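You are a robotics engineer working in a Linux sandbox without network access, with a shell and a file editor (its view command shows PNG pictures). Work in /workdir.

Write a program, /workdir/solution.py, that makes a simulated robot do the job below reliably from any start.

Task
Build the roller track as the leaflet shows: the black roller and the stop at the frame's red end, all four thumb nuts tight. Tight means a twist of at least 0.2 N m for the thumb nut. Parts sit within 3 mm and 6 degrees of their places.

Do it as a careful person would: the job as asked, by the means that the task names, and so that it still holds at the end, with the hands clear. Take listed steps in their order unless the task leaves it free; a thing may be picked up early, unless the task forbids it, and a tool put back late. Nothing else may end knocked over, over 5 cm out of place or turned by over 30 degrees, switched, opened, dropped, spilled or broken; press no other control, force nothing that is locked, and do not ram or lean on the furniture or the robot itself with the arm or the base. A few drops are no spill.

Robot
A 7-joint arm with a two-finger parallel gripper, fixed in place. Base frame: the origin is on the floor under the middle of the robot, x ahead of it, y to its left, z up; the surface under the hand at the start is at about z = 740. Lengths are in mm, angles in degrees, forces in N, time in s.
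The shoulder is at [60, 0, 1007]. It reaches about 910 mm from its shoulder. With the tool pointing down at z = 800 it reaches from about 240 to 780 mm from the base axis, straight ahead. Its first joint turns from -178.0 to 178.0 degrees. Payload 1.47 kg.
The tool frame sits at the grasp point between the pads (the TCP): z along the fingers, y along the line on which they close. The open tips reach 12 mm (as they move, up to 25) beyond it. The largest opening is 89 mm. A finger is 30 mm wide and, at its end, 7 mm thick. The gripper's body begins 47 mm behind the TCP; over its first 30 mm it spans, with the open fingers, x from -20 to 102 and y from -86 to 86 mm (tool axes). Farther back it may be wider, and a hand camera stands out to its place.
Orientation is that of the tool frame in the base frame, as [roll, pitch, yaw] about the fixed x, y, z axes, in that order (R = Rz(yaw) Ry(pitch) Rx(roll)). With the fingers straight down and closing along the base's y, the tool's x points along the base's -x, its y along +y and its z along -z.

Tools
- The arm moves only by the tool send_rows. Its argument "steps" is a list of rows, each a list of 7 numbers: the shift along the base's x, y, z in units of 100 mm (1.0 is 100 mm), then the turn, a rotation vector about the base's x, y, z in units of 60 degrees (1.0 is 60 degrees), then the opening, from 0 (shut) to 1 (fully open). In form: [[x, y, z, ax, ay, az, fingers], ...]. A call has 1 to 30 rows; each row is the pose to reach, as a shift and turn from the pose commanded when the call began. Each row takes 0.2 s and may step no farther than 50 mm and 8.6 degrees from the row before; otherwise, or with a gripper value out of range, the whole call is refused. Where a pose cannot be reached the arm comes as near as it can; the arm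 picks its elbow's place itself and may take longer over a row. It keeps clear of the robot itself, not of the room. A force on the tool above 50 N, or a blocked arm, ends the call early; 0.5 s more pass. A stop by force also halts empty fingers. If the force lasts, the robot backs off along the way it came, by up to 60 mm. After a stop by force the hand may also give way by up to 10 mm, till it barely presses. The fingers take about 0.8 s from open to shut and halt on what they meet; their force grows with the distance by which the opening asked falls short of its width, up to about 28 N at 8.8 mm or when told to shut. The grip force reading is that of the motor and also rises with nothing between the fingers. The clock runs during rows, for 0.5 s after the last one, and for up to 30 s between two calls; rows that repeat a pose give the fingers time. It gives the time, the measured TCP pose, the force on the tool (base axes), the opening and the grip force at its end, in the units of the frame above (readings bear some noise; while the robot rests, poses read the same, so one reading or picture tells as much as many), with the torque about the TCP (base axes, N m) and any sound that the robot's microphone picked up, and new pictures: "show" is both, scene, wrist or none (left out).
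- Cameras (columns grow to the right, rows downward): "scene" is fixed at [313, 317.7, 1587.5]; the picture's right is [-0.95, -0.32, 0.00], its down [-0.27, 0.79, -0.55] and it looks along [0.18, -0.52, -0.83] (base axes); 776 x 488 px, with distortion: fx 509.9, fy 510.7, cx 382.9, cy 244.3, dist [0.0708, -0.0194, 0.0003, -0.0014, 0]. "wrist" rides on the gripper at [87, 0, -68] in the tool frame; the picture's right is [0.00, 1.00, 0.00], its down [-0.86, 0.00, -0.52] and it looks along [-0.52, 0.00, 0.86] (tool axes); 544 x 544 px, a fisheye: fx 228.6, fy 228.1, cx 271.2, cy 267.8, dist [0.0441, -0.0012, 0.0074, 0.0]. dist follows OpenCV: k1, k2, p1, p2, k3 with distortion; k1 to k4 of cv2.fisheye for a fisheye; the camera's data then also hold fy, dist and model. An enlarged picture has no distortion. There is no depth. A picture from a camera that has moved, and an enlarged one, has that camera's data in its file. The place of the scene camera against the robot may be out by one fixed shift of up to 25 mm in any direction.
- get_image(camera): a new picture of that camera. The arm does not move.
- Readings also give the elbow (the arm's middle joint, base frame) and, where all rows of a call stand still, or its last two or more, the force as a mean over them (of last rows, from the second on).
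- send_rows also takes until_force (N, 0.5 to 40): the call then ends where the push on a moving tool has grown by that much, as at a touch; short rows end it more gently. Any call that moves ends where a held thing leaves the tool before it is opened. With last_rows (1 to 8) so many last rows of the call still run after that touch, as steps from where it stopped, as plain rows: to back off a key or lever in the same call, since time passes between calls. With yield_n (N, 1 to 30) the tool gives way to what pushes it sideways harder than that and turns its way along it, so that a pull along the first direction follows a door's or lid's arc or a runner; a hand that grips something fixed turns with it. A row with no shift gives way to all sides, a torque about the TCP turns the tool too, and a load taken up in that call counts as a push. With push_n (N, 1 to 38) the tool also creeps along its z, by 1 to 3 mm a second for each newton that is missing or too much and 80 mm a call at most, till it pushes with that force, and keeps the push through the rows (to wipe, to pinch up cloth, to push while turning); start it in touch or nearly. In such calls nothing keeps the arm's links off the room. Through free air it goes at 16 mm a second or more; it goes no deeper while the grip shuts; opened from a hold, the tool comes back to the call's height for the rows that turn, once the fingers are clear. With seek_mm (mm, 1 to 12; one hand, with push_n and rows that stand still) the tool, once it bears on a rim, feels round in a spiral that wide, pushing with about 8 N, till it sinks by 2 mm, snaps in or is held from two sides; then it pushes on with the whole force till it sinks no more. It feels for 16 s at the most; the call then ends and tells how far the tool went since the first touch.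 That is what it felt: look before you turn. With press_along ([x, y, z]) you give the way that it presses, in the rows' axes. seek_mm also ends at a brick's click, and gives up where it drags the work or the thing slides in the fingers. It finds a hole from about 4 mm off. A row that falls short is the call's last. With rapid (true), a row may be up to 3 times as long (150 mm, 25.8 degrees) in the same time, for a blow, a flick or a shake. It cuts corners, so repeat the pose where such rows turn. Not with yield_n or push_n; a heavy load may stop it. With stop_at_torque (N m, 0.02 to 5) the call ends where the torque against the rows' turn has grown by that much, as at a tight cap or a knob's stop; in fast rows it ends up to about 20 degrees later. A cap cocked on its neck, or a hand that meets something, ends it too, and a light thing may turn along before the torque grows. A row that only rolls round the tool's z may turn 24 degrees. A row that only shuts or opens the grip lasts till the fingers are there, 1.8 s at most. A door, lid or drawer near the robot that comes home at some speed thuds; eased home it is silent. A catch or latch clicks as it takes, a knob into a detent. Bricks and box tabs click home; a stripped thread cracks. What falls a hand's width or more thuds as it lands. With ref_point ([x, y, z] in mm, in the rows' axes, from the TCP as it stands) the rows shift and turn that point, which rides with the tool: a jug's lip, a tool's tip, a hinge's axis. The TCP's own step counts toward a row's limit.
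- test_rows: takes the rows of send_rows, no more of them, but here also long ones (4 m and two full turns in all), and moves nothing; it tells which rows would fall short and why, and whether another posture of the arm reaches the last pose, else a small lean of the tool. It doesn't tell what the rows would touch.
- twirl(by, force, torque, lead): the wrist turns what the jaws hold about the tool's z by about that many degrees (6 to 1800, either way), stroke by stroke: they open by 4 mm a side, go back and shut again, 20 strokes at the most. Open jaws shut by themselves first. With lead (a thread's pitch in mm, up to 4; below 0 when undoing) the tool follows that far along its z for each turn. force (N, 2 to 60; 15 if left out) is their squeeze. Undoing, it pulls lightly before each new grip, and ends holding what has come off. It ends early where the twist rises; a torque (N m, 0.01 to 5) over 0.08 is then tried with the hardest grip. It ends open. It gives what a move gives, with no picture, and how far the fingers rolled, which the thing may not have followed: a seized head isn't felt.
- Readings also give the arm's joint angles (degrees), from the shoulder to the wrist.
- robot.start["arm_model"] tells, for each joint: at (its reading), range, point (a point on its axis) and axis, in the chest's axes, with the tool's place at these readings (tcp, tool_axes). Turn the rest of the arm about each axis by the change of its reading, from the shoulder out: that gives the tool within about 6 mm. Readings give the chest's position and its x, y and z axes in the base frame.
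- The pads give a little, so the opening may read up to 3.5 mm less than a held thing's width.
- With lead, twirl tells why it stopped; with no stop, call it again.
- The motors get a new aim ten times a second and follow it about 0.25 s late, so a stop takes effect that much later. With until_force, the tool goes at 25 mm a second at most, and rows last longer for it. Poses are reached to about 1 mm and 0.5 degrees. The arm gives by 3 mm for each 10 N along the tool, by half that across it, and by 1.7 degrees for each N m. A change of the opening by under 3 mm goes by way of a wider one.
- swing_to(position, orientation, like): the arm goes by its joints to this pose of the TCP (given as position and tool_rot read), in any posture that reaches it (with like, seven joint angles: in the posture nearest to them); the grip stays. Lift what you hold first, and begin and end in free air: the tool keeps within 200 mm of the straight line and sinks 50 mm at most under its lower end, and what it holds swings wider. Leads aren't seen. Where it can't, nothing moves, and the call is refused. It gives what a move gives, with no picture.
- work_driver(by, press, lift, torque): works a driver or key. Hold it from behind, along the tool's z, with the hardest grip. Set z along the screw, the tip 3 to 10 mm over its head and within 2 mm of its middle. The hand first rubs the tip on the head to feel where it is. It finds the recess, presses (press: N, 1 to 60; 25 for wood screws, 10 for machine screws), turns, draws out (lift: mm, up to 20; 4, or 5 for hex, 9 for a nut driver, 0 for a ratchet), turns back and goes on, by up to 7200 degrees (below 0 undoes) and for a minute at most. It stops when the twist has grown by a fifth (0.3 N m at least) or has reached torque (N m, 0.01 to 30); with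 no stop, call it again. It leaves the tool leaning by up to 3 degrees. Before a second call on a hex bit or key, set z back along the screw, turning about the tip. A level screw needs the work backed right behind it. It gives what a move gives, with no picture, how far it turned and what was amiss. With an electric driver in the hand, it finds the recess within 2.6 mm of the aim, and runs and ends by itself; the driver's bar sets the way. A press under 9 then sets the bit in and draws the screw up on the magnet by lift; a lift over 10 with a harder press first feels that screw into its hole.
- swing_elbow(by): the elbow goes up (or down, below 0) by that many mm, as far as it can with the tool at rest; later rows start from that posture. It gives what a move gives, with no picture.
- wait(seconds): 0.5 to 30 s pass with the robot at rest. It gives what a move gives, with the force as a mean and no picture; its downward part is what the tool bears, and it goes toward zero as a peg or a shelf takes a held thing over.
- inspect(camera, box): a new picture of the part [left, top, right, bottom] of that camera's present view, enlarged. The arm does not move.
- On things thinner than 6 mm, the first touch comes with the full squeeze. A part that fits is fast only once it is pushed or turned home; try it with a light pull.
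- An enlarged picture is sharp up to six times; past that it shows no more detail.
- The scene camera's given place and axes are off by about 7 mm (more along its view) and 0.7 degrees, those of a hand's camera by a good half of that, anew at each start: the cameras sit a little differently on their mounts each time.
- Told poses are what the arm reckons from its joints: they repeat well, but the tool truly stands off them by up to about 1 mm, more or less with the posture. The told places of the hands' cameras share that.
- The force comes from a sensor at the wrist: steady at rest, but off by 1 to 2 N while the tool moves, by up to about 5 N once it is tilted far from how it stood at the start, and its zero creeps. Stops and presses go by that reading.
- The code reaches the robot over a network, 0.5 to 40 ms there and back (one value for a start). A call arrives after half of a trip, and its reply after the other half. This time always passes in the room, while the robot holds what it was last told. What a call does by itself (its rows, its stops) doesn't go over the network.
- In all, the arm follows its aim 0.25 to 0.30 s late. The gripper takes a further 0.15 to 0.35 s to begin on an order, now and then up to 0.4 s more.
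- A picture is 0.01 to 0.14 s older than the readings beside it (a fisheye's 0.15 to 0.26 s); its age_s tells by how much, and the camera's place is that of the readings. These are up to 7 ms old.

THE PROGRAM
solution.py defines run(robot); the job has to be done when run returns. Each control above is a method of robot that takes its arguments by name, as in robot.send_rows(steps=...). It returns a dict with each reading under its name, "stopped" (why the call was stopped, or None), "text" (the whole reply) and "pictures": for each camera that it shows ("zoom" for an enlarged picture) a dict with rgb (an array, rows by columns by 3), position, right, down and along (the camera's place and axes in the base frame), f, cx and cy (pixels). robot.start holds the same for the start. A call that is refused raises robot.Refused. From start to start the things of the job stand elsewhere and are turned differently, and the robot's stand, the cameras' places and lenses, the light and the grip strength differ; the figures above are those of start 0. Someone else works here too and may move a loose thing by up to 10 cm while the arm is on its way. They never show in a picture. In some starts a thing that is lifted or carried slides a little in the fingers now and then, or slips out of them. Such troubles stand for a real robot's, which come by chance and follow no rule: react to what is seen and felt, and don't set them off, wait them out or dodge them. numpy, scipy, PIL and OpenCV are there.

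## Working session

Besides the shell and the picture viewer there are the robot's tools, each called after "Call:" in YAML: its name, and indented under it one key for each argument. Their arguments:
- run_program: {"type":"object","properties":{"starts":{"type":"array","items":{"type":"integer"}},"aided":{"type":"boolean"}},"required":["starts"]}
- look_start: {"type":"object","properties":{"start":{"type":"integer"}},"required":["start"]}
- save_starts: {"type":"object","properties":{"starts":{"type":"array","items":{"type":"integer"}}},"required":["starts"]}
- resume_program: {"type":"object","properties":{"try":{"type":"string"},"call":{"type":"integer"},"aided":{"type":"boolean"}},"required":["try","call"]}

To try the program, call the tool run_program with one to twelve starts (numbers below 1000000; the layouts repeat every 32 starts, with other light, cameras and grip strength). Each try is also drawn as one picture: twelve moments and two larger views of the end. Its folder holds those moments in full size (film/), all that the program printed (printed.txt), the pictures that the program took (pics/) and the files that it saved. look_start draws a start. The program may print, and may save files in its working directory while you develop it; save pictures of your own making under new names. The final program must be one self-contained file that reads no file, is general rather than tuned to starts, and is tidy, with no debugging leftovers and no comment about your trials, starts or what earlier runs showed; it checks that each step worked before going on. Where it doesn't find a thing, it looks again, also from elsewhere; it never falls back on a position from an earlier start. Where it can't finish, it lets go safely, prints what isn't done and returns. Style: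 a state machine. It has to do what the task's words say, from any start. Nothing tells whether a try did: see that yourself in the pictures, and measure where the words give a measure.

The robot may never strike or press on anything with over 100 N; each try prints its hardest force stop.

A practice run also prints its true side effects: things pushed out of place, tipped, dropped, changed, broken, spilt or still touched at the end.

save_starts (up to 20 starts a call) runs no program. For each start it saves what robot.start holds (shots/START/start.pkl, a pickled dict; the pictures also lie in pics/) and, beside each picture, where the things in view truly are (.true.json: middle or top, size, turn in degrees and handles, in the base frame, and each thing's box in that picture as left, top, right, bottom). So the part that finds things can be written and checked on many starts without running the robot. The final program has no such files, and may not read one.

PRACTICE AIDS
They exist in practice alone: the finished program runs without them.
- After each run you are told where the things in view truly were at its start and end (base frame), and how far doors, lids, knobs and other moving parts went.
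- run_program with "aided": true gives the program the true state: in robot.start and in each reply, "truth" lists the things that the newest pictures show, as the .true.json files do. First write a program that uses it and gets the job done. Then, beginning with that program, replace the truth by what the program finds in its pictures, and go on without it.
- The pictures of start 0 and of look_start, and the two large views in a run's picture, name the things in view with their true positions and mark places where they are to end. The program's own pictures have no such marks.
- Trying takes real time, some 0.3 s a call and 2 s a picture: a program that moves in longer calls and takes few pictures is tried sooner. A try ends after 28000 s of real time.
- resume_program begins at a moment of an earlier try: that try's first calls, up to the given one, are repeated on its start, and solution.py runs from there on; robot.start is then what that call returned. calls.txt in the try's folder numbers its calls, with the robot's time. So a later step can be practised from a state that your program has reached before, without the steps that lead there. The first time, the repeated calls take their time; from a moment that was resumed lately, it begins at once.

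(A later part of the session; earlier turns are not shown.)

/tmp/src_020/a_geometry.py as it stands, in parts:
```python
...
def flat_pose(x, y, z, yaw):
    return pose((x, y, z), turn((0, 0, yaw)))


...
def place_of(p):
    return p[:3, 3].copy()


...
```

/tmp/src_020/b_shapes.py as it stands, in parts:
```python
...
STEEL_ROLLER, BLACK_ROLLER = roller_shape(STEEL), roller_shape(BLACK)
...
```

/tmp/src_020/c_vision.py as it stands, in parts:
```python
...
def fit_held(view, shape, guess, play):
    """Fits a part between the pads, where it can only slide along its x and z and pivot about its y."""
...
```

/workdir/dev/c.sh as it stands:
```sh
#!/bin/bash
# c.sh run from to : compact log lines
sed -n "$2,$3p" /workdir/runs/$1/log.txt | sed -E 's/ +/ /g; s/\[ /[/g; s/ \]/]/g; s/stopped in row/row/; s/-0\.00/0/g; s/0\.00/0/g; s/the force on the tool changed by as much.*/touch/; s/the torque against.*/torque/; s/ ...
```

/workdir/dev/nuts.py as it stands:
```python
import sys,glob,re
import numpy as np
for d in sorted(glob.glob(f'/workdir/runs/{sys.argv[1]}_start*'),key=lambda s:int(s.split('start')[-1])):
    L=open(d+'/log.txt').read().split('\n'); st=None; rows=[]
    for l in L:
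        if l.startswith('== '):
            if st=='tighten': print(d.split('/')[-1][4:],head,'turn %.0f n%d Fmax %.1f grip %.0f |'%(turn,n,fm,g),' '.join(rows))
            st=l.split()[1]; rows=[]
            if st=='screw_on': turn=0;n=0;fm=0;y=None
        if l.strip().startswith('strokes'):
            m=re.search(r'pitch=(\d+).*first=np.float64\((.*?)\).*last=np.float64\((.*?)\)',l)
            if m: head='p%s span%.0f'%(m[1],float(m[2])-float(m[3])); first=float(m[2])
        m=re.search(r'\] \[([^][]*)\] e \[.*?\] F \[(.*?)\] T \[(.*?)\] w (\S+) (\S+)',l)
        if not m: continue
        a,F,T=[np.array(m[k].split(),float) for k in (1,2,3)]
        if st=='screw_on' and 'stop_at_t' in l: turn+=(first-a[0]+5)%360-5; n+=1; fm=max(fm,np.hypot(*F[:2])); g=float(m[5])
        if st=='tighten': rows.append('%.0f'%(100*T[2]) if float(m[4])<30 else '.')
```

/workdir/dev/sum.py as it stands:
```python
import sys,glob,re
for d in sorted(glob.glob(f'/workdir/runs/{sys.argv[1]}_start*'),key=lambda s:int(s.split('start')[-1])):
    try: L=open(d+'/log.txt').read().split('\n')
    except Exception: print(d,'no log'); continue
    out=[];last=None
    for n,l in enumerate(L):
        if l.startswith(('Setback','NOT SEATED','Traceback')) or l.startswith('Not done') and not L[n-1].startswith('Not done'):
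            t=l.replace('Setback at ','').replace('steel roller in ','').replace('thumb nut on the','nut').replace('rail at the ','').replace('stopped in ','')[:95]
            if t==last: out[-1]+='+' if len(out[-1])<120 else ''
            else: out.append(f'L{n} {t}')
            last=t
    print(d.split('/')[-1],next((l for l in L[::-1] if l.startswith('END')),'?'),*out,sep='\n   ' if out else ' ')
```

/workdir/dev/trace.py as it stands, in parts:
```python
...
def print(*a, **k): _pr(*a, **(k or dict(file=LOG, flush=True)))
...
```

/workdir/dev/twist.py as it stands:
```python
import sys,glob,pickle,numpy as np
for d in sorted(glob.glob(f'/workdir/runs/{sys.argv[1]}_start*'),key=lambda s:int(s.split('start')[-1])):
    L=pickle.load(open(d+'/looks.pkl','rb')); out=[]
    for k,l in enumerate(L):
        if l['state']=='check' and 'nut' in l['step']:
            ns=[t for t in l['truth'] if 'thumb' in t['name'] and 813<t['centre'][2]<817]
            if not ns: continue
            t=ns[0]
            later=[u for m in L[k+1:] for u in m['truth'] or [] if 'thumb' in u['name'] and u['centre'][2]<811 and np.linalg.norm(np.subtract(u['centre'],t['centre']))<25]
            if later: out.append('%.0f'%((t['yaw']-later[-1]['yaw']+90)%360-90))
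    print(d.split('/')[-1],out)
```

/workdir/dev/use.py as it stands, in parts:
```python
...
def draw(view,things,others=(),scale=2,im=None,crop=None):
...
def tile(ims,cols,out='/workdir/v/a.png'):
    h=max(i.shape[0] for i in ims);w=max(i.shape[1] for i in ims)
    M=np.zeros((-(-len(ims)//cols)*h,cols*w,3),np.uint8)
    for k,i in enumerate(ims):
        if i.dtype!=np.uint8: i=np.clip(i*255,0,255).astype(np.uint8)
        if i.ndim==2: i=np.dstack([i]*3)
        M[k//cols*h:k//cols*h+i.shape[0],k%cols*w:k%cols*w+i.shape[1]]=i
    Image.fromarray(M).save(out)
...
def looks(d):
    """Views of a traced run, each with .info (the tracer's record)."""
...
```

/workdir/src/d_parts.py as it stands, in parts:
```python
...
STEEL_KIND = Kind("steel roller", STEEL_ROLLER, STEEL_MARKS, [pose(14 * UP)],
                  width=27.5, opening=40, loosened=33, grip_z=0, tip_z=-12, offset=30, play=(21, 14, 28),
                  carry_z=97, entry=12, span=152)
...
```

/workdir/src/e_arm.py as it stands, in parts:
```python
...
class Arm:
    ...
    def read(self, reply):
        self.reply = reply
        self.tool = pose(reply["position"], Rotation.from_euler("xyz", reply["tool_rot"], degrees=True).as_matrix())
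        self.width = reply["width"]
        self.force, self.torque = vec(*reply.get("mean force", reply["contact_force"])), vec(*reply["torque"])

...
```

```bash
cd /workdir && python3 dev/sum.py 021 && python3 dev/nuts.py 021 && python3 dev/twist.py 021
```

```text
021_start10
   END 1600.4
   L577 nut near plain end: no part is in sight that the hand can take.+
   L674 nut near plain end: no such part was found within reach.
   L727 nut near plain end: no part is in sight that the hand can take.+
   L804 nut near plain end: no such part was found within reach.
   L848 nut near plain end: no part is in sight that the hand can take.++++
   L1057 nut near plain end: no such part was found within reach.
   L1076 Traceback (most recent call last):
021_start12
   END 827.6
   L26 slot 1: no part is in sight that the hand can take.
   L279 far rail: row 3: the held thing left the tool; the commanded pose is now the measured one.
021_start17
   END 864.0
   L307 nut far red end: the fingers didn't close on the part.
021_start18 END 763.8
021_start19
   END 829.7
   L243 stop in slot 8: the part doesn't go onto its seat.
021_start21 END 826.7
021_start22 END 770.6
021_start24
   END 798.6
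   L566 nut near plain end: the nut doesn't go onto its stud.
021_start25
   END 809.5
   L566 nut near plain end: the nut doesn't go onto its stud.
021_start26
   END 794.7
   L553 nut near plain end: the fingers didn't close on the part.
021_start27
   END 535.0
   L192 slot 6: the part doesn't meet its seat.++++
   L305 slot 6: the part doesn't sit in its place.
   L321 slot 6: no part is in sight that the hand can take.+++++
   L432 Not done: slot 6.
021_start29 END 905.0
start10 p0 span240 turn 2165 n10 Fmax 3.5 grip 28 | -1 17 21 28 30 21 9 18 26 . . .
start10 p0 span240 turn 2169 n10 Fmax 3.4 grip 28 | -6 2 24 22 21 14 4 34 22 . . .
start10 p0 span240 turn 2176 n10 Fmax 3.8 grip 28 | -1 14 1 25 24 30 21 7 17 . . .
start12 p0 span240 turn 2170 n10 Fmax 3.4 grip 28 | 1 17 17 27 34 48 37 27 15 . . .
start12 p0 span240 turn 2175 n10 Fmax 4.4 grip 28 | 2 18 23 36 43 34 23 26 40 . . .
start12 p0 span240 turn 2181 n10 Fmax 5.3 grip 28 | 3 26 33 23 13 35 45 31 24 . . .
start12 p0 span240 turn 2176 n10 Fmax 7.2 grip 28 | 1 28 27 6 27 41 42 26 17 . . .
start17 p10 span130 turn 2178 n17 Fmax 5.4 grip 22 | 1 14 9 7 18 27 21 14 8 . . -1 22 22 16 6 22 24 18 11 . . 1 17 25 18 11 20 26 15 11 . . -2 15 25 19 12 16 24 20 11 . . .
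start17 p0 span240 turn 2184 n10 Fmax 4.1 grip 23 | 3 19 13 6 22 35 24 12 11 . . .
start17 p0 span240 turn 2171 n10 Fmax 1.6 grip 23 | 1 13 8 16 24 29 23 15 11 . . 2 15 30 21 10 15 18 15 15 . . -2 9 30 19 17 5 29 21 15 . . .
start17 p0 span240 turn 2177 n10 Fmax 2.9 grip 23 | 2 18 13 18 27 25 22 17 5 . . 2 32 22 17 7 32 24 18 2 . . .
start18 p0 span240 turn 2170 n10 Fmax 2.9 grip 28 | -2 20 26 20 16 19 36 24 26 . . .
start18 p0 span240 turn 2179 n10 Fmax 4.5 grip 28 | 1 20 20 6 27 37 35 23 14 . . .
start18 p0 span240 turn 2168 n10 Fmax 2.2 grip 28 | -3 19 28 38 24 20 7 29 27 . . .
start18 p0 span240 turn 2174 n10 Fmax 3.8 grip 28 | 3 16 28 26 18 9 29 37 25 . . .
start19 p15 span120 turn 2161 n18 Fmax 4.5 grip 28 | 2 20 27 33 22 10 9 31 23 . . .
start19 p0 span240 turn 2181 n10 Fmax 4.9 grip 28 | 4 25 21 7 30 37 30 23 9 . . .
start19 p0 span240 turn 2170 n10 Fmax 3.9 grip 28 | 5 14 24 31 29 31 23 13 31 . . 9 34 24 16 29 33 25 18 26 . . .
start19 p0 span240 turn 2187 n10 Fmax 3.7 grip 28 | 12 37 32 25 14 32 29 22 16 . . .
start21 p15 span120 turn 2175 n19 Fmax 3.0 grip 28 | 1 16 10 27 30 36 25 10 18 . . .
start21 p0 span240 turn 2173 n10 Fmax 4.0 grip 28 | 2 14 22 37 26 17 7 35 26 . . .
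start21 p0 span240 turn 2171 n10 Fmax 3.6 grip 28 | -1 15 25 26 19 11 25 33 27 . . .
start21 p0 span240 turn 2178 n10 Fmax 5.3 grip 28 | 0 8 22 20 11 20 29 34 20 . . .
start22 p0 span240 turn 2181 n10 Fmax 3.9 grip 28 | 0 18 19 11 13 29 28 24 14 . . .
start22 p0 span240 turn 2184 n10 Fmax 3.2 grip 28 | 1 20 17 17 8 31 33 17 13 . . .
start22 p0 span240 turn 2166 n10 Fmax 3.1 grip 27 | -5 15 19 30 31 22 9 20 25 . . .
start22 p0 span240 turn 2174 n10 Fmax 3.1 grip 28 | -7 11 29 34 24 14 12 32 26 . . .
start24 p0 span240 turn 2173 n10 Fmax 5.2 grip 27 | 2 11 17 9 22 25 40 34 24 . . .
start24 p0 span240 turn 2170 n10 Fmax 3.4 grip 28 | -1 11 26 32 40 31 21 8 42 . . .
start24 p0 span240 turn 2169 n10 Fmax 3.9 grip 28 | -2 17 23 33 40 28 22 10 34 . . .
start24 p0 span240 turn 2192 n10 Fmax 3.5 grip 28 | 0 18 23 29 39 27 21 8 41 . . .
start25 p0 span240 turn 2170 n10 Fmax 3.9 grip 26 | 3 14 26 29 27 21 14 21 29 . . .
start25 p0 span240 turn 2180 n10 Fmax 3.2 grip 26 | -1 24 22 16 17 31 34 24 18 . . .
start25 p0 span240 turn 2175 n10 Fmax 2.2 grip 26 | -2 15 13 20 27 33 25 10 7 . . .
start25 p0 span240 turn 2200 n10 Fmax 4.6 grip 26 | 0 6 19 29 40 24 15 9 31 . . .
start26 p0 span240 turn 2170 n10 Fmax 5.0 grip 28 | 1 11 16 13 21 29 36 34 29 . . .
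start26 p0 span240 turn 2174 n10 Fmax 2.8 grip 28 | 1 22 13 29 38 39 19 20 17 . . .
start26 p0 span240 turn 2165 n10 Fmax 3.1 grip 27 | 0 20 33 42 39 30 20 22 38 . . .
start26 p0 span240 turn 2179 n10 Fmax 2.4 grip 27 | 6 17 30 38 33 25 11 35 36 . . .
start29 p20 span130 turn 2292 n18 Fmax 3.5 grip 21 | 0 11 5 30 21 14 9 30 16 . . .
start29 p0 span240 turn 2169 n10 Fmax 1.7 grip 21 | 0 4 19 27 21 13 1 26 20 . . -1 11 1 27 22 13 6 23 19 . . 4 15 7 21 24 12 6 21 23 . . -4 13 7 16 24 15 6 13 22 . . .
start29 p0 span240 turn 2168 n10 Fmax 3.7 grip 21 | -1 15 18 27 18 10 3 25 20 . . 2 15 7 25 19 15 7 23 21 . . -1 16 8 18 23 13 7 23 23 . . 0 16 10 20 21 17 8 15 18 . . .
start29 p0 span240 turn 2168 n10 Fmax 2.9 grip 21 | -5 1 16 24 18 17 9 11 24 . . 1 15 10 13 23 16 11 11 22 . . 1 18 9 11 25 17 11 4 26 . . 3 18 12 5 24 19 11 3 26 . . .
021_start10 ['28', '26', '29']
021_start12 ['33', '36', '33']
021_start17 ['28', '27', '29']
021_start18 ['30', '32', '30']
021_start19 ['28', '30', '30']
021_start21 ['30', '32', '29']
021_start22 ['28', '29', '28']
021_start24 ['31', '31', '31']
021_start25 ['29', '32', '29']
021_start26 ['33', '34', '33']
021_start27 []
021_start29 ['27', '29', '27']
```

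```bash
cd /workdir && W=220 dev/c.sh 021_start27 165 215; echo; W=220 dev/c.sh 021_start27 290 345
```

```text
 #85 LOOK 23
 fit track q0.72 s247 (610.0 288.9 740.3 | 0.01 0.01 131.98) moved (-0.4 0.4 0.3 | 0.01 0.01 -0.06) 0.1s
 fit STEEL_ROLLER q0.77 s47 (596.2 306.4 781.3 | 0.01 -0.01 -137.88) moved (-1.5 -0.3 -0.0 | 0 0 0.14) 0.0s
 fit STEEL_ROLLER q0.14 s-22 (597.8 307.6 787.5 | 0.01 4.51 -138.02) moved (-3.5 -0.0 -0.0 | 0 0 0) 0.0s
 fit STEEL_ROLLER q0.65 s38 (595.9 306.8 787.1 | 0 -4.53 -137.78) moved (-1.5 -0.7 -0.0 | 0 0 0.24) 0.0s
 fit STEEL_ROLLER q0.46 s14 (598.8 305.1 793.3 | 0.01 0 -138.35) moved (-2.6 2.4 0.0 | 0 0.01 -0.34) 0.0s
== approach | steel roller in slot 6 
 #86 t143.4 n13 [481. 608.8 839.6] [122.4 15. -3.9] e [0.3 0.3 0.9] F [0.3 -0. -0.7] T [0.04 0.01 0.] w 39.7 0.0 S630 
 #87 LOOK 24
 parts 0.3s slot0
== take | steel roller in slot 6 
 #88 t145.4 n1 [481.7 610.1 814.] [122.4 15. -3.9] e [0.3 -0.1 -0.8] F [0.6 0.1 -0.4] T [0.02 0.06 0.01] w 39.7 0.1 S630 
 #89 t147.5 n8 until_for=8 [484.1 611.9 778.6] [122.4 15. -3.9] e [0.6 0.4 -0.3] F [0.5 -0.3 0.] T [0.03 0.07 0.02] w 39.7 0.2 S632 
 #90 t148.9 n1 [483.4 611.1 778.7] [122.3 15.3 -4.2] e [-0.1 -0.4 -0.2] F [0.3 -0. -0.1] T [0.01 0.04 0.01] w 27.9 27.8 S629 
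 #91 t150.2 n4 [481.7 610.5 808.6] [122.3 15.1 -4.] e [-0.1 0.1 -0.2] F [0.3 0. -1.2] T [-0.03 0.04 0.02] w 27.9 27.5 S629 
== align | steel roller in slot 6 held (-4.3 0.0 15.9 | 180 -15.00 0)
 #92 t153.8 n13 [562. 334.9 822.4] [42.2 15. -0.5] e [-0.7 -0.2 -0.5] F [0.6 0. -1.8] T [0.01 0.06 0.01] w 27.9 27.7 S468 
 #93 LOOK 25
 held STEEL_ROLLER q0.81 s56 (566.3 335.9 790.8 | -0.50 7.43 42.00) moved (-0.4 -1.9 -15.7 | -0.01 7.43 -0.11) 0.0s
 fit track q0.77 s202 (610.4 289.3 740.6 | 0.02 0.03 132.01) moved (0.0 -0.6 0.6 | 0.02 0.03 0.03) 0.1s
 #94 t155.6 n4 [559.4 334.8 838.3] [42.1 22.2 0.] e [0.3 0.3 -0.1] F [0.6 -0.3 -1.7] T [0.04 0.05 0.03] w 27.9 27.8 S440 
 #95 LOOK 26
 held STEEL_ROLLER q0.76 s53 (566.6 338.6 807.4 | 0.01 0.23 42.04) moved (0.1 -0.1 -0.0 | 0 0 0.04) 0.7s
 fit track q0.76 s222 (609.9 289.3 739.9 | 0.04 0.01 131.96) moved (0.4 0.4 -0.1 | 0.04 0.01 -0.05) 0.1s
== insert | steel roller in slot 6 held (-8.0 2.0 30.8 | 179.99 -22.43 0.07)
 #96 t157.8 n2 [558.4 334.7 827.4] [42.1 22.2 0.] e [-0.1 0.2 -0.3] F [0.8 -0.2 -1.3] T [0. 0.14 0.04] w 27.9 27.7 S438 
 #97 t160.9 n13 yield_n=2 until_for=7 [559.8 333.6 804.7] [42.2 22.4 0.1] e [1.4 -1. 2.] F [2.9 -1.1 1.7] T [-0.14 0.14 0.16] w 27.9 28.1 S438 
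!! SETBACK the part doesn't meet its seat
Setback at steel roller in slot 6: the part doesn't meet its seat.
== recover | steel roller in slot 6 held (-8.0 2.0 30.8 | 179.99 -22.43 0.07)
 #98 t162.7 n6 yield_n=2 until_for=7 [559.4 333.5 824.9] [42.1 23.4 -0.2] e [-0.4 -0.1 0.2] F [0.3 -0.2 -1.7] T [0.04 0.03 0.01] w 27.9 28.1 S434 
== align | steel roller in slot 6 held (-8.0 2.0 30.8 | 179.99 -22.43 0.07)
 #99 t164.2 n3 [558.2 335.6 850.] [42.1 22.6 0.2] e [-0.2 1.1 0.2] F [0.7 -0.3 -1.8] T [0.06 0.06 0.02] w 27.9 27.5 S439 
 #100 LOOK 27
 held STEEL_ROLLER q0.73 s52 (566.3 340.3 812.9 | 0.20 -3.44 42.05) moved (1.1 0.0 -6.2 | 0.01 -3.26 0.05) 4.0s
 fit track q0.74 s228 (609.9 289.1 740.0 | 0.01 -0.01 131.99) moved (-0.2 0.1 -0.0 | 0.01 -0.01 0.02) 0.1s
 #101 t169.5 n1 [559.3 334.5 856.3] [42.1 19.4 0.] e [0. -0.5 -0.2] F [0.3 -0.3 -1.3] T [0.03 0.1 0.03] w 27.9 27.8 S452 
 #102 LOOK 28
 held STEEL_ROLLER q0.77 s63 (566.2 338.3 815.4 | 0.01 -0.99 42.14) moved (0.6 0.2 -3.4 | 0.01 -0.76 0.06) 3.9s
 fit track q0.71 s250 (610.0 289.3 740.0 | 0.02 -0.01 131.97) moved (0.1 -0.2 0.0 | 0.02 -0.01 -0.02) 0.1s
== insert | steel roller in slot 6 held (-7.0 1.8 41.1 | 179.98 -18.41 -0.04)
 #103 t174.8 n2 [559.5 335.7 837.9] [41.6 18.3 0.] e [-0. 0.6 -0.2] F [0.6 -0.2 -1.4] T [0.02 0.04 0.02] w 27.9 27.8 S455 
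 #104 t178.0 n13 yield_n=2 until_for=7 [559.3 335.6 813.2] [42.1 18.3 0.] e [-0.2 0.2 0.1] F [0.8 0.2 -1.3] T [-0.02 0.09 0.03] w 27.9 27.8 S453 
!! SETBACK the part doesn't meet its seat
Setback at steel roller in slot 6: the part doesn't meet its seat.
== recover | steel roller in slot 6 held (-7.0 1.8 41.1 | 179.98 -18.41 -0.04)
 #105 t179.7 n6 yield_n=2 until_for=7 [559. 335.9 835.5] [42.1 18.4 0.] e [-0.3 0.3 0.4] F [0.5 -0.1 -1.1] T [0.01 0.07 0.02] w 27.9 27.7 S454 
== align | steel roller in slot 6 held (-7.0 1.8 41.1 | 179.98 -18.41 -0.04)
 #106 t181.2 n3 [559.3 334.4 872.] [41.6 18.4 -0.] e [-0.2 -0.7 -0.1] F [0.6 -0.1 -1.4] T [0. 0.03 0.] w 27.9 28.3 S458 
 #107 LOOK 29
 held STEEL_ROLLER q0.76 s62 (565.9 337.5 830.9 | 0.02 0.01 41.74) moved (0.0 -0.3 0.0 | 0 0 0.09) 4.0s

== check | steel roller in slot 6 
 #145 t259.9 n5 [578.9 279.5 879.2] [42.2 11.8 -0.] e [-1.5 -0.4 0.3] F [0.7 -0.2 -0.1] T [0.01 0.11 0.02] w 32.9 0.1 S476 
 #146 LOOK 38
 fit track q0.78 s375 (609.9 289.5 740.2 | 0.02 -0.01 132.02) moved (0.3 -0.0 0.2 | 0.02 -0.01 0) 0.1s
 fit STEEL_ROLLER q0.37 s6 (564.0 337.9 781.2 | -0.01 -0.03 -137.95) moved (1.6 -0.7 0.0 | 0 0 0.03) 0.0s
 fit STEEL_ROLLER q0.42 s14 (564.3 337.7 787.1 | -0.02 4.50 -138.03) moved (1.6 -0.4 0.0 | 0 0 -0.05) 0.0s
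 fit STEEL_ROLLER q0.43 s12 (563.9 336.3 787.4 | -0.01 -4.55 -138.06) moved (2.8 0.4 -0.0 | 0 -0.01 -0.08) 0.0s
 fit STEEL_ROLLER q0.46 s16 (563.5 336.6 793.2 | -0.01 -0.02 -137.95) moved (2.9 -0.1 -0.0 | 0 0 0.03) 0.0s
 #147 t262.1 n5 [506. 361. 879.1] [42.1 12.2 0.1] e [-0.6 -0.4 0.2] F [0.3 -0.2 -0.4] T [0.06 0.04 0.01] w 32.9 0.0 S458 
 #148 LOOK 39
 fit track q0.79 s366 (609.9 289.0 739.9 | 0.01 0.02 132.01) moved (-0.4 0.3 -0.1 | 0.01 0.02 -0.01) 0.1s
 fit STEEL_ROLLER q0.39 s8 (565.4 336.2 780.9 | 0.02 -0.01 -138.25) moved (1.5 1.1 0.0 | 0 0 -0.26) 0.0s
 fit STEEL_ROLLER q0.38 s8 (564.8 336.6 786.7 | 0.02 4.51 -138.04) moved (1.7 0.4 0.0 | 0 0 -0.05) 0.0s
 fit STEEL_ROLLER q0.35 s2 (564.5 335.8 787.1 | 0.02 -4.53 -138.00) moved (2.4 0.8 0.0 | 0 0 -0.01) 0.0s
 fit STEEL_ROLLER q0.36 s4 (564.0 336.0 792.9 | 0.02 -0.01 -137.94) moved (2.7 0.3 0.0 | 0 0 0.04) 0.0s
!! SETBACK the part doesn't sit in its place
Setback at steel roller in slot 6: the part doesn't sit in its place.
== recover | steel roller in slot 6 
 #149 t263.0 n1 [506.2 360.9 879.1] [42. 12.2 0.1] e [-0.1 -0.3 0.1] F [0.4 -0.4 -0.] T [0.08 0.03 0.02] w 32.9 0.1 S458 
 #150 t264.5 n3 [506.6 361.7 929.] [42.1 12.2 0.1] e [0.3 0.5 -0.] F [0.3 -0.4 0.1] T [0.03 0.05 0.] w 32.9 0.1 S472 
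== hunt | steel roller in slot 6 
 #151 t266.3 n4 [523.8 309.6 890.] [33.5 21.6 -0.] e [-0.4 -0.6 0.] F [0.6 -0.3 0.1] T [0.02 0.05 0.01] w 32.9 0.0 S405 
 #152 LOOK 40
 fit track q0.77 s360 (610.0 289.2 739.9 | 0.01 -0.03 132.06) moved (0.1 -0.2 -0.1 | 0.01 -0.03 0.05) 0.1s
 parts 0.3s
 strays 6.7s S(566.5 336.6 754.0 | 0 0 42.45)
== approach | steel roller in slot 6 
 #153 t298.8 n7 [551.5 353.6 831.8] [42.3 0.1 -15.8] e [0.1 0.5 0.1] F [0.4 -0.1 -0.5] T [0.03 0.01 -0.01] w 39.7 0.0 S529 
 #154 LOOK 41
 parts 0.1s
 strays 4.5s S(569.2 318.1 756.0 | 0 5.17 43.98)
!! SETBACK no part is in sight that the hand can take
Setback at steel roller in slot 6: no part is in sight that the hand can take.
== recover | steel roller in slot 6 
 #155 t330.5 n1 [551.6 353.7 832.] [42.3 0.1 -15.8] e [0.1 0.4 0.2] F [0.2 -0.1 -0.5] T [-0.01 0.03 -0.01] w 32.9 0.1 S529 
 #156 t332.0 n3 [551.6 353.6 881.5] [42.4 -0.1 -16.] e [0.1 0.3 -0.3] F [-0. -0. -0.1] T [-0.03 0.01 -0.02] w 32.9 0.1 S538 
== hunt | steel roller in slot 6 
 #157 t334.2 n6 [524.5 308.2 889.9] [33.9 21.6 -0.3] e [-0.3 -0.7 -0.1] F [0.3 -0.3 -0.2] T [0.06 0.03 0.01] w 32.9 0.0 S405 
 #158 LOOK 42
 fit track q0.77 s357 (609.9 289.2 739.8 | 0.01 -0.04 132.04) moved (0.1 0.1 -0.2 | 0.01 -0.04 -0.02) 0.1s
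 parts 0.2s
 strays 6.3s S(566.6 336.9 754.0 | 0 0 42.39)
== approach | steel roller in slot 6 
 #159 t366.9 n7 [551.4 353.2 832.] [42.1 0. -16.] e [-0.2 -0.2 0.3] F [-0.3 -0. -0.4] T [0.02 -0.03 -0.01] w 39.7 0.0 S529 
 #160 LOOK 43
 parts 0.1s
 strays 5.7s S(563.8 335.7 792.5 | 0 9.35 41.95)
 #161 t375.1 n6 [572.6 343.7 864.2] [41.9 -9.1 -0.1] e [0. 0. -0.2] F [0. 0.2 -0.6] T [0.01 -0.02 -0.01] w 39.7 0.1 S592 
 #162 LOOK 44
 parts 0.2s slot1
 #163 t379.0 n13 [438.5 587.6 836.3] [122.5 -0.2 -0.] e [-0.2 -0. 0.4] F [0.6 0.3 -0.7] T [-0.01 0.03 -0.02] w 39.7 0.0 S628 
 #164 LOOK 45
 parts 0.3s
 strays 0.1s
!! SETBACK no part is in sight that the hand can take
Setback at steel roller in slot 6: no part is in sight that the hand can take.
```

```bash
cd /workdir && W=220 dev/c.sh 021_start10 566 625; grep -n "parts" runs/021_start10/log.txt | sed -n '4p;20,32p' | cut -c1-250
```

```text
 #352 t679.8 n1 [325.8 -262.8 839.3] [60.4 -0.1 -0.] e [1.3 -0.5 0.9] F [3.9 -0.9 1.5] T [0.04 0.11 0.01] w 26.4 27.9 S308 
 #353 t680.5 n1 [325.9 -262.5 839.2] [53.3 0. -0.2] e [1.3 -0.4 0.8] F [2.7 -0.7 2.8] T [-0.04 0.07 0.25] w 26.4 27.7 S307 
 #354 t681.5 n1 [325.7 -262.8 839.1] [45.6 0. -0.1] e [1. -0.8 0.7] F [4. -3. 0.3] T [0.03 0.07 0.24] w 26.4 28.1 S308 
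 #355 t682.2 n1 [325.9 -262.6 839.1] [38.4 0.1 -0.2] e [1. -0.8 0.7] F [4. -2.1 0.1] T [-0.07 -0.06 0.3] w 26.8 28.3 S307 
 #356 t683.0 n1 [326. -262.5 839.1] [30.8 0.1 -0.2] e [1. -0.8 0.7] F [3. -1.9 1.1] T [-0.19 -0.03 0.21] w 27.2 27.7 S307 
 #357 t683.8 n1 [325.6 -262.8 839.] [22.9 0. -0.] e [0.4 -1.2 0.6] F [3.4 -2.8 0.2] T [-0.06 0.05 0.07] w 26.8 27.5 S308 
 #358 t684.6 n1 [325.6 -262.7 839.] [15.4 0.2 -0.3] e [0.2 -1.1 0.6] F [2.9 -2.5 0.1] T [-0.07 0.03 0.17] w 26.4 27.4 S306 
 #359 t685.7 n1 [325.5 -261.4 838.2] [15.4 -0.1 0.2] e [0.1 0.2 -0.2] F [1.2 -0.8 0.] T [-0.06 0.03 0.01] w 35.6 0.0 S308 
 #360 t687.5 n5 rapid=True [326.5 -263.6 839.7] [75.5 -0.1 0.] e [0.7 -0.6 0.5] F [0.6 0.1 0.1] T [-0.03 0.1 0.01] w 35.6 0.0 S309 
 #361 t688.8 n2 [326.1 -262.9 869.1] [75.4 -0.1 0.] e [0.3 0.1 -0.1] F [0.2 0.4 0.1] T [-0.04 0.03 0.01] w 35.6 0.1 S317 
== approach | nut near rail at the plain end 
!! SETBACK no part is in sight that the hand can take
Setback at nut near rail at the plain end: no part is in sight that the hand can take.
== recover | nut near rail at the plain end 
 #362 t689.5 n1 [326.1 -262.8 868.9] [75.4 -0.1 0.] e [0.2 0.2 -0.3] F [0.2 0.2 -0.1] T [-0.04 0.04 0.01] w 35.6 0.0 S317 
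 #363 t691.1 n3 [325.7 -263. 919.1] [75.4 -0.1 0.] e [-0.2 -0. -0.1] F [0.3 0.4 0.2] T [-0.05 0.05 0.01] w 35.6 0.1 S337 
== hunt | nut near rail at the plain end 
 #364 t695.6 n18 [290.4 -227.8 890.3] [-44.5 1.9 -0.1] e [-0.1 -0. 0.3] F [0.5 0.4 0.] T [-0.07 0.08 0.01] w 35.6 0.0 S272 
 #365 LOOK 51
 fit track q0.95 s100 (429.2 -366.1 740.0 | 0 0 93.93) moved (0.2 0.1 -0.0 | 0 0 0.03) 0.1s
 parts 0.2s
 strays 7.3s S(246.7 -324.7 770.0 | -180 0 -0.38)
 #366 t708.8 n6 [394.6 -331.2 890.1] [-44.8 14.3 0.] e [0.8 -0.1 0.1] F [0.8 0. 0.] T [-0.09 0.08 -0.01] w 35.6 0.1 S352 
 #367 LOOK 52
 fit track q0.89 s211 (429.0 -366.5 739.3 | 0.01 -0.08 93.78) moved (-0.4 0.2 -0.7 | 0.01 -0.08 -0.16) 0.2s
 parts 0.2s S(246.7 -324.7 770.0 | -180 0 -0.38)
 #368 t715.0 n8 [294.2 -232.2 1130.3] [-44.9 25.1 0.1] e [-0.1 0.2 0.3] F [0.1 1.1 0.1] T [-0.12 0.09 -0.05] w 35.6 0.0 S351 
 #369 LOOK 53
 fit track q0.79 s268 (430.3 -364.7 740.0 | 0.01 0 93.93) moved (1.8 -1.4 -0.0 | 0.01 0 0.16) 0.2s
 parts 0.1s
 strays 8.2s S(489.1 -505.0 818.1 | 165.06 79.54 -100.06)
 #370 t726.0 n7 [457.6 -394.4 1130.2] [-44.9 25.1 0.1] e [0. -0. 0.2] F [1.2 0. -0.2] T [-0.14 0.07 -0.05] w 35.6 0.1 S498 
 #371 LOOK 54
 fit track q0.81 s164 (429.9 -365.7 739.9 | -0.01 -0.01 93.74) moved (-1.0 0.4 -0.1 | -0.01 -0.01 -0.19) 0.2s
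 parts 0.2s
 strays 8.3s
 #372 t737.8 n11 [384.9 -56.1 1130.3] [-9.5 25. -0.2] e [-0.3 -0.1 0.3] F [0.8 0.6 -0.1] T [-0.08 0.18 -0.03] w 35.6 0.1 S352 
 #373 LOOK 55
 fit track q0.81 s192 (432.7 -366.0 739.9 | 0 0 94.36) moved (-0.5 -2.7 -0.1 | 0 0 0.61) 0.2s
 parts 0.1s
 strays 8.4s
 #374 t748.8 n7 [611.6 -94.9 1129.8] [-10. 25.1 0.1] e [-0.3 0.1 -0.2] F [1.8 0. 0.1] T [-0.08 0.14 -0.03] w 35.6 0.2 S498 
 #375 LOOK 56
 fit track q0.47 s70 (429.7 -365.6 739.9 | -0.01 -0.01 93.81) moved (0.7 2.9 -0.1 | -0.01 -0.01 -0.55) 0.1s
 parts 0.2s
 strays 3.9s S(514.8 -253.9 785.3 | -1.97 -0.53 0.07)
== approach | nut near rail at the plain end 
 #376 t771.5 n13 [513.8 -250.6 883.7] [-88.9 2.1 0.4] e [-0.1 -0.1 -0.5] F [0.4 0. 0.3] T [-0.02 0.06 0.01] w 41.6 0.1 S453 
 #377 LOOK 57
 parts 0.1s
 strays 6.5s
!! SETBACK no part is in sight that the hand can take
Setback at nut near rail at the plain end: no part is in sight that the hand can take.
== recover | nut near rail at the plain end 
 #378 t779.8 n1 [513.7 -250.9 883.9] [-89.4 1.8 0.7] e [-0.1 -0.4 -0.] F [0.3 0.2 0.1] T [-0.05 0.04 0.] w 35.6 0.0 S453 
 #379 t781.3 n3 [513.8 -250.6 933.6] [-89.4 1.8 0.7] e [-0. -0.1 -0.3] F [0.2 0.2 0.3] T [-0.06 0.05 0.01] w 35.6 0.0 S468 
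== hunt | nut near rail at the plain end 
 #380 t784.3 n10 [471.3 -229.6 889.7] [-29.1 14.2 -0.1] e [0.1 -0.1 -0.3] F [0.3 0.5 0.2] T [-0.13 0.08 -0.02] w 35.6 0.0 S352 
 #381 LOOK 58
 fit track q0.81 s200 (428.5 -366.0 739.5 | -0.05 -0.03 93.57) moved (0.4 4.2 -0.5 | -0.05 -0.03 -0.79) 0.2s
24:      parts 0.1s (251.7 -400.5 740.0 | 0.00 -0.00 -0.02) (271.5 -238.3 740.0 | -0.00 -0.00 -0.02) (271.1 -333.2 740.0 | 0.00 -0.00 -0.02) (235.6 -482.3 740.0 | 0.00 -0.00 -0.01)
586:      parts 0.2s
591:      parts 0.2s S(246.7 -324.7 770.0 | -180.00 0.00 -0.38)
595:      parts 0.1s
600:      parts 0.2s
605:      parts 0.1s
610:      parts 0.2s
615:      parts 0.1s
626:      parts 0.2s
631:      parts 0.1s
636:      parts 0.1s
641:      parts 0.2s S(359.9 -214.6 797.5 | 38.64 80.10 -41.82)
645:      parts 0.1s S(359.9 -214.6 797.5 | 38.64 80.10 -41.82)
649:      parts 0.2s S(359.9 -214.6 797.5 | 38.64 80.10 -41.82)
```

```bash
cd /workdir && python3 - <<'EOF'
exec(open('/workdir/dev/use.py').read())
V=looks('021_start27')
ims=[]
for k in (21,25,26,28,38,40):
    v=V[k]; i=v.info
    print(k,i['state'],i['step'],[ (t['centre'],t['tilt']) for t in i['truth'] if 'steel' in t['name'] and abs(t['centre'][0]-566)<15], place_of(v.tool))
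    ims.append(v.picture['rgb'])
tile(ims,3)
V=looks('021_start10')
for k,v in enumerate(V[:53]):
    i=v.info
    n=[(t['centre'],t['tilt']) for t in i['truth'] if 'nut' in t['name'] and t['centre'][0]<290]
    if k in (5,) or k>33: print(k,i['state'],i['step'][-25:],n,[place_of(w).round() for nm,w,*_ in i['loose'] if 'nut' in nm])
EOF
```

```text
21 align steel roller in slot 5 [] [595.1 304.8 819.6]
25 align steel roller in slot 6 [([565.0, 337.0, 806.0], 19)] [562.  334.9 822.4]
26 align steel roller in slot 6 [([564.0, 339.0, 823.0], 21)] [559.4 334.8 838.3]
28 align steel roller in slot 6 [([564.0, 338.0, 841.0], 20)] [559.3 334.5 856.3]
38 check steel roller in slot 6 [([564.0, 336.0, 793.0], 45)] [578.9 279.5 879.2]
40 hunt steel roller in slot 6 [([564.0, 336.0, 793.0], 45)] [523.8 309.6 890. ]
5 calibrate  [([270.0, -333.0, 755.0], 0), ([270.0, -238.0, 755.0], 0), ([250.0, -400.0, 755.0], 0), ([234.0, -482.0, 755.0], 0)] []
34 align far rail [([270.0, -333.0, 755.0], 0), ([270.0, -238.0, 755.0], 0), ([250.0, -400.0, 755.0], 0), ([234.0, -482.0, 755.0], 0)] [array([ 252., -401.,  740.]), array([ 271., -238.,  740.]), array([ 271., -333.,  740.]), array([ 236., -482.,  740.])]
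35 check far rail [([270.0, -333.0, 755.0], 0), ([270.0, -238.0, 755.0], 0), ([250.0, -400.0, 755.0], 0), ([234.0, -482.0, 755.0], 0)] [array([ 252., -401.,  740.]), array([ 271., -238.,  740.]), array([ 271., -333.,  740.]), array([ 236., -482.,  740.])]
36 approach near rail [([270.0, -333.0, 755.0], 0), ([270.0, -238.0, 755.0], 0), ([250.0, -400.0, 755.0], 0), ([234.0, -482.0, 755.0], 0)] [array([ 252., -401.,  740.]), array([ 271., -238.,  740.]), array([ 271., -333.,  740.]), array([ 236., -482.,  740.])]
37 align near rail [([270.0, -333.0, 755.0], 0), ([270.0, -238.0, 755.0], 0), ([250.0, -400.0, 755.0], 0), ([234.0, -482.0, 755.0], 0)] [array([ 252., -401.,  740.]), array([ 271., -238.,  740.]), array([ 271., -333.,  740.]), array([ 236., -482.,  740.])]
38 align near rail [([270.0, -333.0, 755.0], 0), ([270.0, -238.0, 755.0], 0), ([250.0, -400.0, 755.0], 0), ([234.0, -482.0, 755.0], 0)] [array([ 252., -401.,  740.]), array([ 271., -238.,  740.]), array([ 271., -333.,  740.]), array([ 236., -482.,  740.])]
39 check near rail [([270.0, -333.0, 755.0], 0), ([270.0, -238.0, 755.0], 0), ([250.0, -400.0, 755.0], 0), ([234.0, -482.0, 755.0], 0)] [array([ 252., -401.,  740.]), array([ 271., -238.,  740.]), array([ 271., -333.,  740.]), array([ 236., -482.,  740.])]
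40 approach e far rail at the red end [([270.0, -333.0, 755.0], 0), ([270.0, -238.0, 755.0], 0), ([250.0, -400.0, 755.0], 0), ([234.0, -482.0, 755.0], 0)] [array([ 252., -401.,  740.]), array([ 271., -238.,  740.]), array([ 271., -333.,  740.]), array([ 236., -482.,  740.])]
41 align e far rail at the red end [([270.0, -333.0, 755.0], 0), ([250.0, -400.0, 755.0], 0), ([234.0, -482.0, 755.0], 0)] [array([ 252., -401.,  740.]), array([ 236., -482.,  740.]), array([ 270., -333.,  740.])]
42 check e far rail at the red end [([270.0, -333.0, 755.0], 0), ([250.0, -400.0, 755.0], 0), ([234.0, -482.0, 755.0], 0)] [array([ 252., -401.,  740.]), array([ 236., -482.,  740.]), array([ 270., -333.,  740.])]
43 approach far rail at the plain end [([241.0, -321.0, 760.0], 169), ([250.0, -400.0, 755.0], 0), ([234.0, -482.0, 755.0], 0)] [array([ 252., -401.,  740.]), array([ 236., -482.,  740.]), array([ 270., -333.,  740.])]
44 approach far rail at the plain end [([246.0, -325.0, 755.0], 180), ([250.0, -400.0, 755.0], 0), ([234.0, -482.0, 755.0], 0)] [array([ 236., -482.,  740.]), array([ 250., -401.,  740.]), array([ 240., -271.,  754.])]
45 align far rail at the plain end [([246.0, -325.0, 755.0], 180), ([234.0, -482.0, 755.0], 0)] [array([ 240., -271.,  754.]), array([ 234., -482.,  740.])]
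46 check far rail at the plain end [([246.0, -325.0, 755.0], 180), ([234.0, -482.0, 755.0], 0)] [array([ 240., -271.,  754.]), array([ 234., -482.,  740.])]
47 approach  near rail at the red end [([246.0, -325.0, 755.0], 180), ([234.0, -482.0, 755.0], 0)] [array([ 240., -271.,  754.]), array([ 234., -482.,  740.])]
48 approach  near rail at the red end [([246.0, -325.0, 755.0], 180), ([234.0, -482.0, 755.0], 0)] [array([ 234., -482.,  740.])]
49 align  near rail at the red end [([246.0, -325.0, 755.0], 180)] []
50 check  near rail at the red end [([246.0, -325.0, 755.0], 180)] []
51 hunt ear rail at the plain end [([246.0, -325.0, 755.0], 180)] []
52 hunt ear rail at the plain end [([246.0, -325.0, 755.0], 180)] [array([ 247., -325.,  770.])]
```

View /workdir/v/a.png

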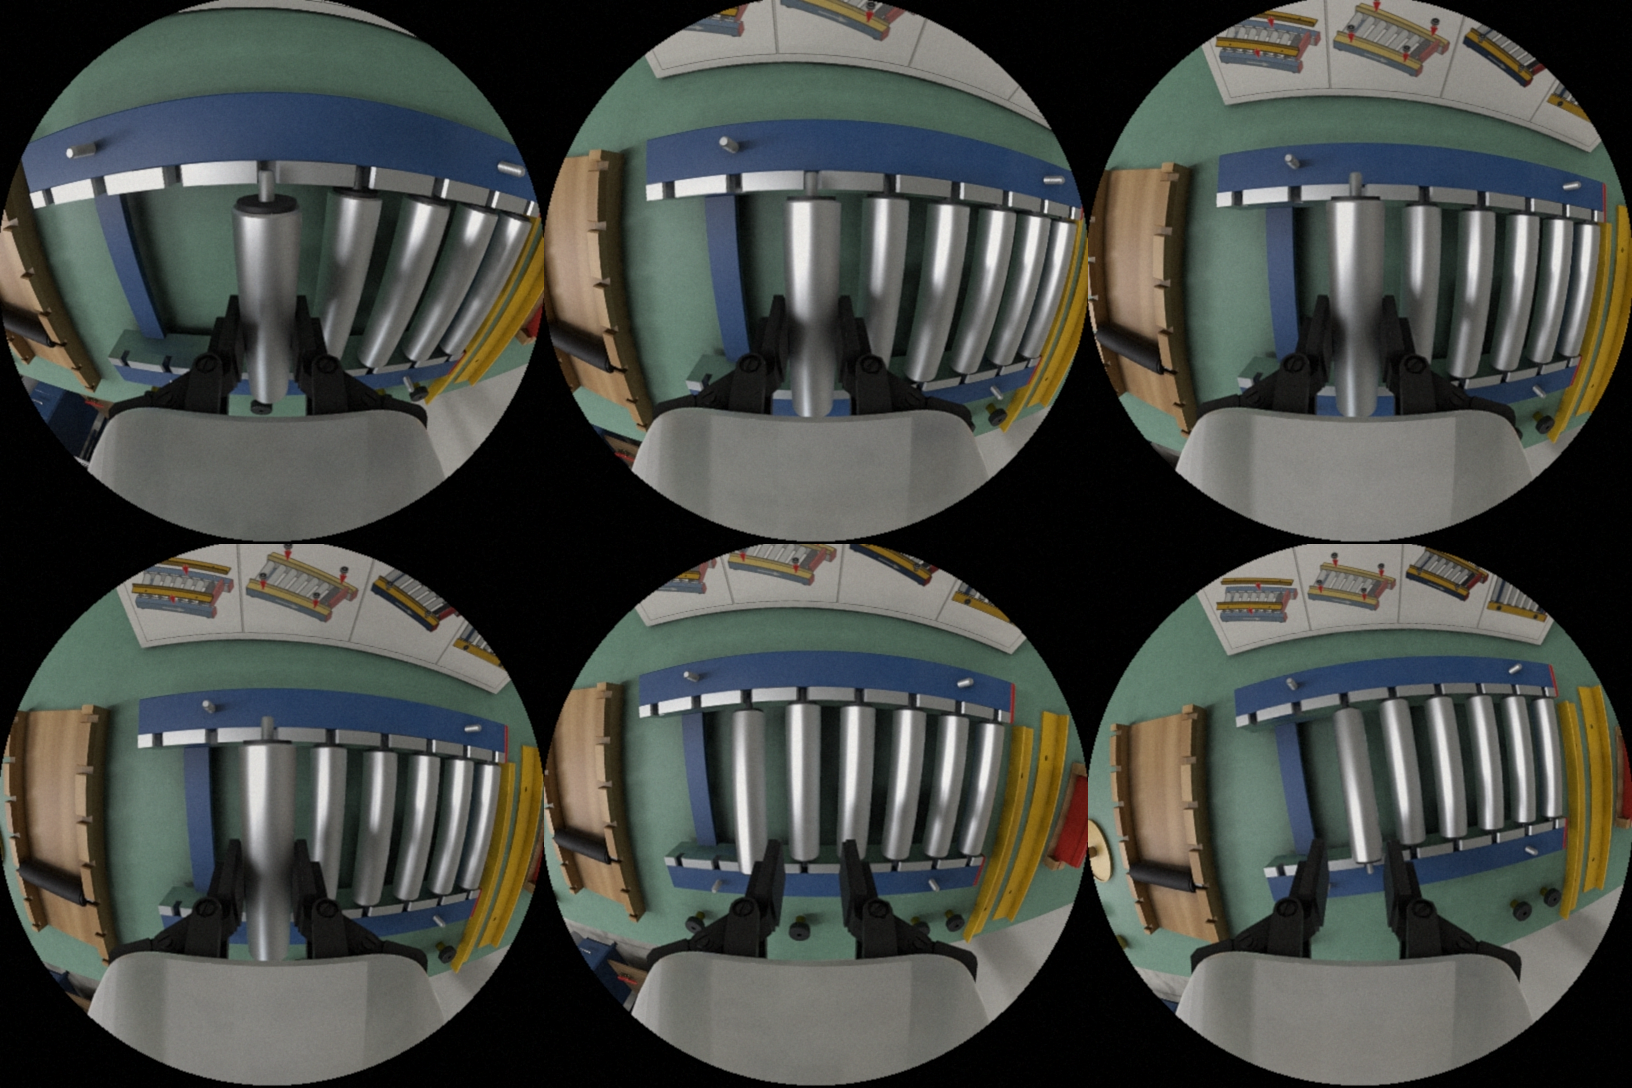

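```bash
cd /workdir && python3 - <<'EOF'
exec(open('/workdir/dev/use.py').read())
V=looks('021_start27')
ims=[]
for k in (25,40):
    v=V[k]; i=v.info
    sm=cv2.GaussianBlur(v.rgb,(0,0),0.8); r,g,b=np.moveaxis(np.log(sm+0.03),-1,0)
    ch=np.hypot(r-g,b-g)
    c=(slice(130,430),slice(170,400))
    big=lambda a: cv2.resize(a[c],None,fx=2.4,fy=2.4,interpolation=cv2.INTER_CUBIC)
    ims+= [big(np.clip(v.rgb,0,1)**0.6), big(np.clip(ch/0.3,0,1))]
    if k==25:
        f=fit_held(v,STEEL_ROLLER,v.tool@i['held'],STEEL_KIND.play); w=f.where
    else: w=flat_pose(566.5,336.6,754,42.45)
    ims.append(draw(v,[(STEEL_ROLLER,w)],scale=2.4)[312:1032,408:960])
tile(ims,3)
EOF
```

```text
(no output)
```

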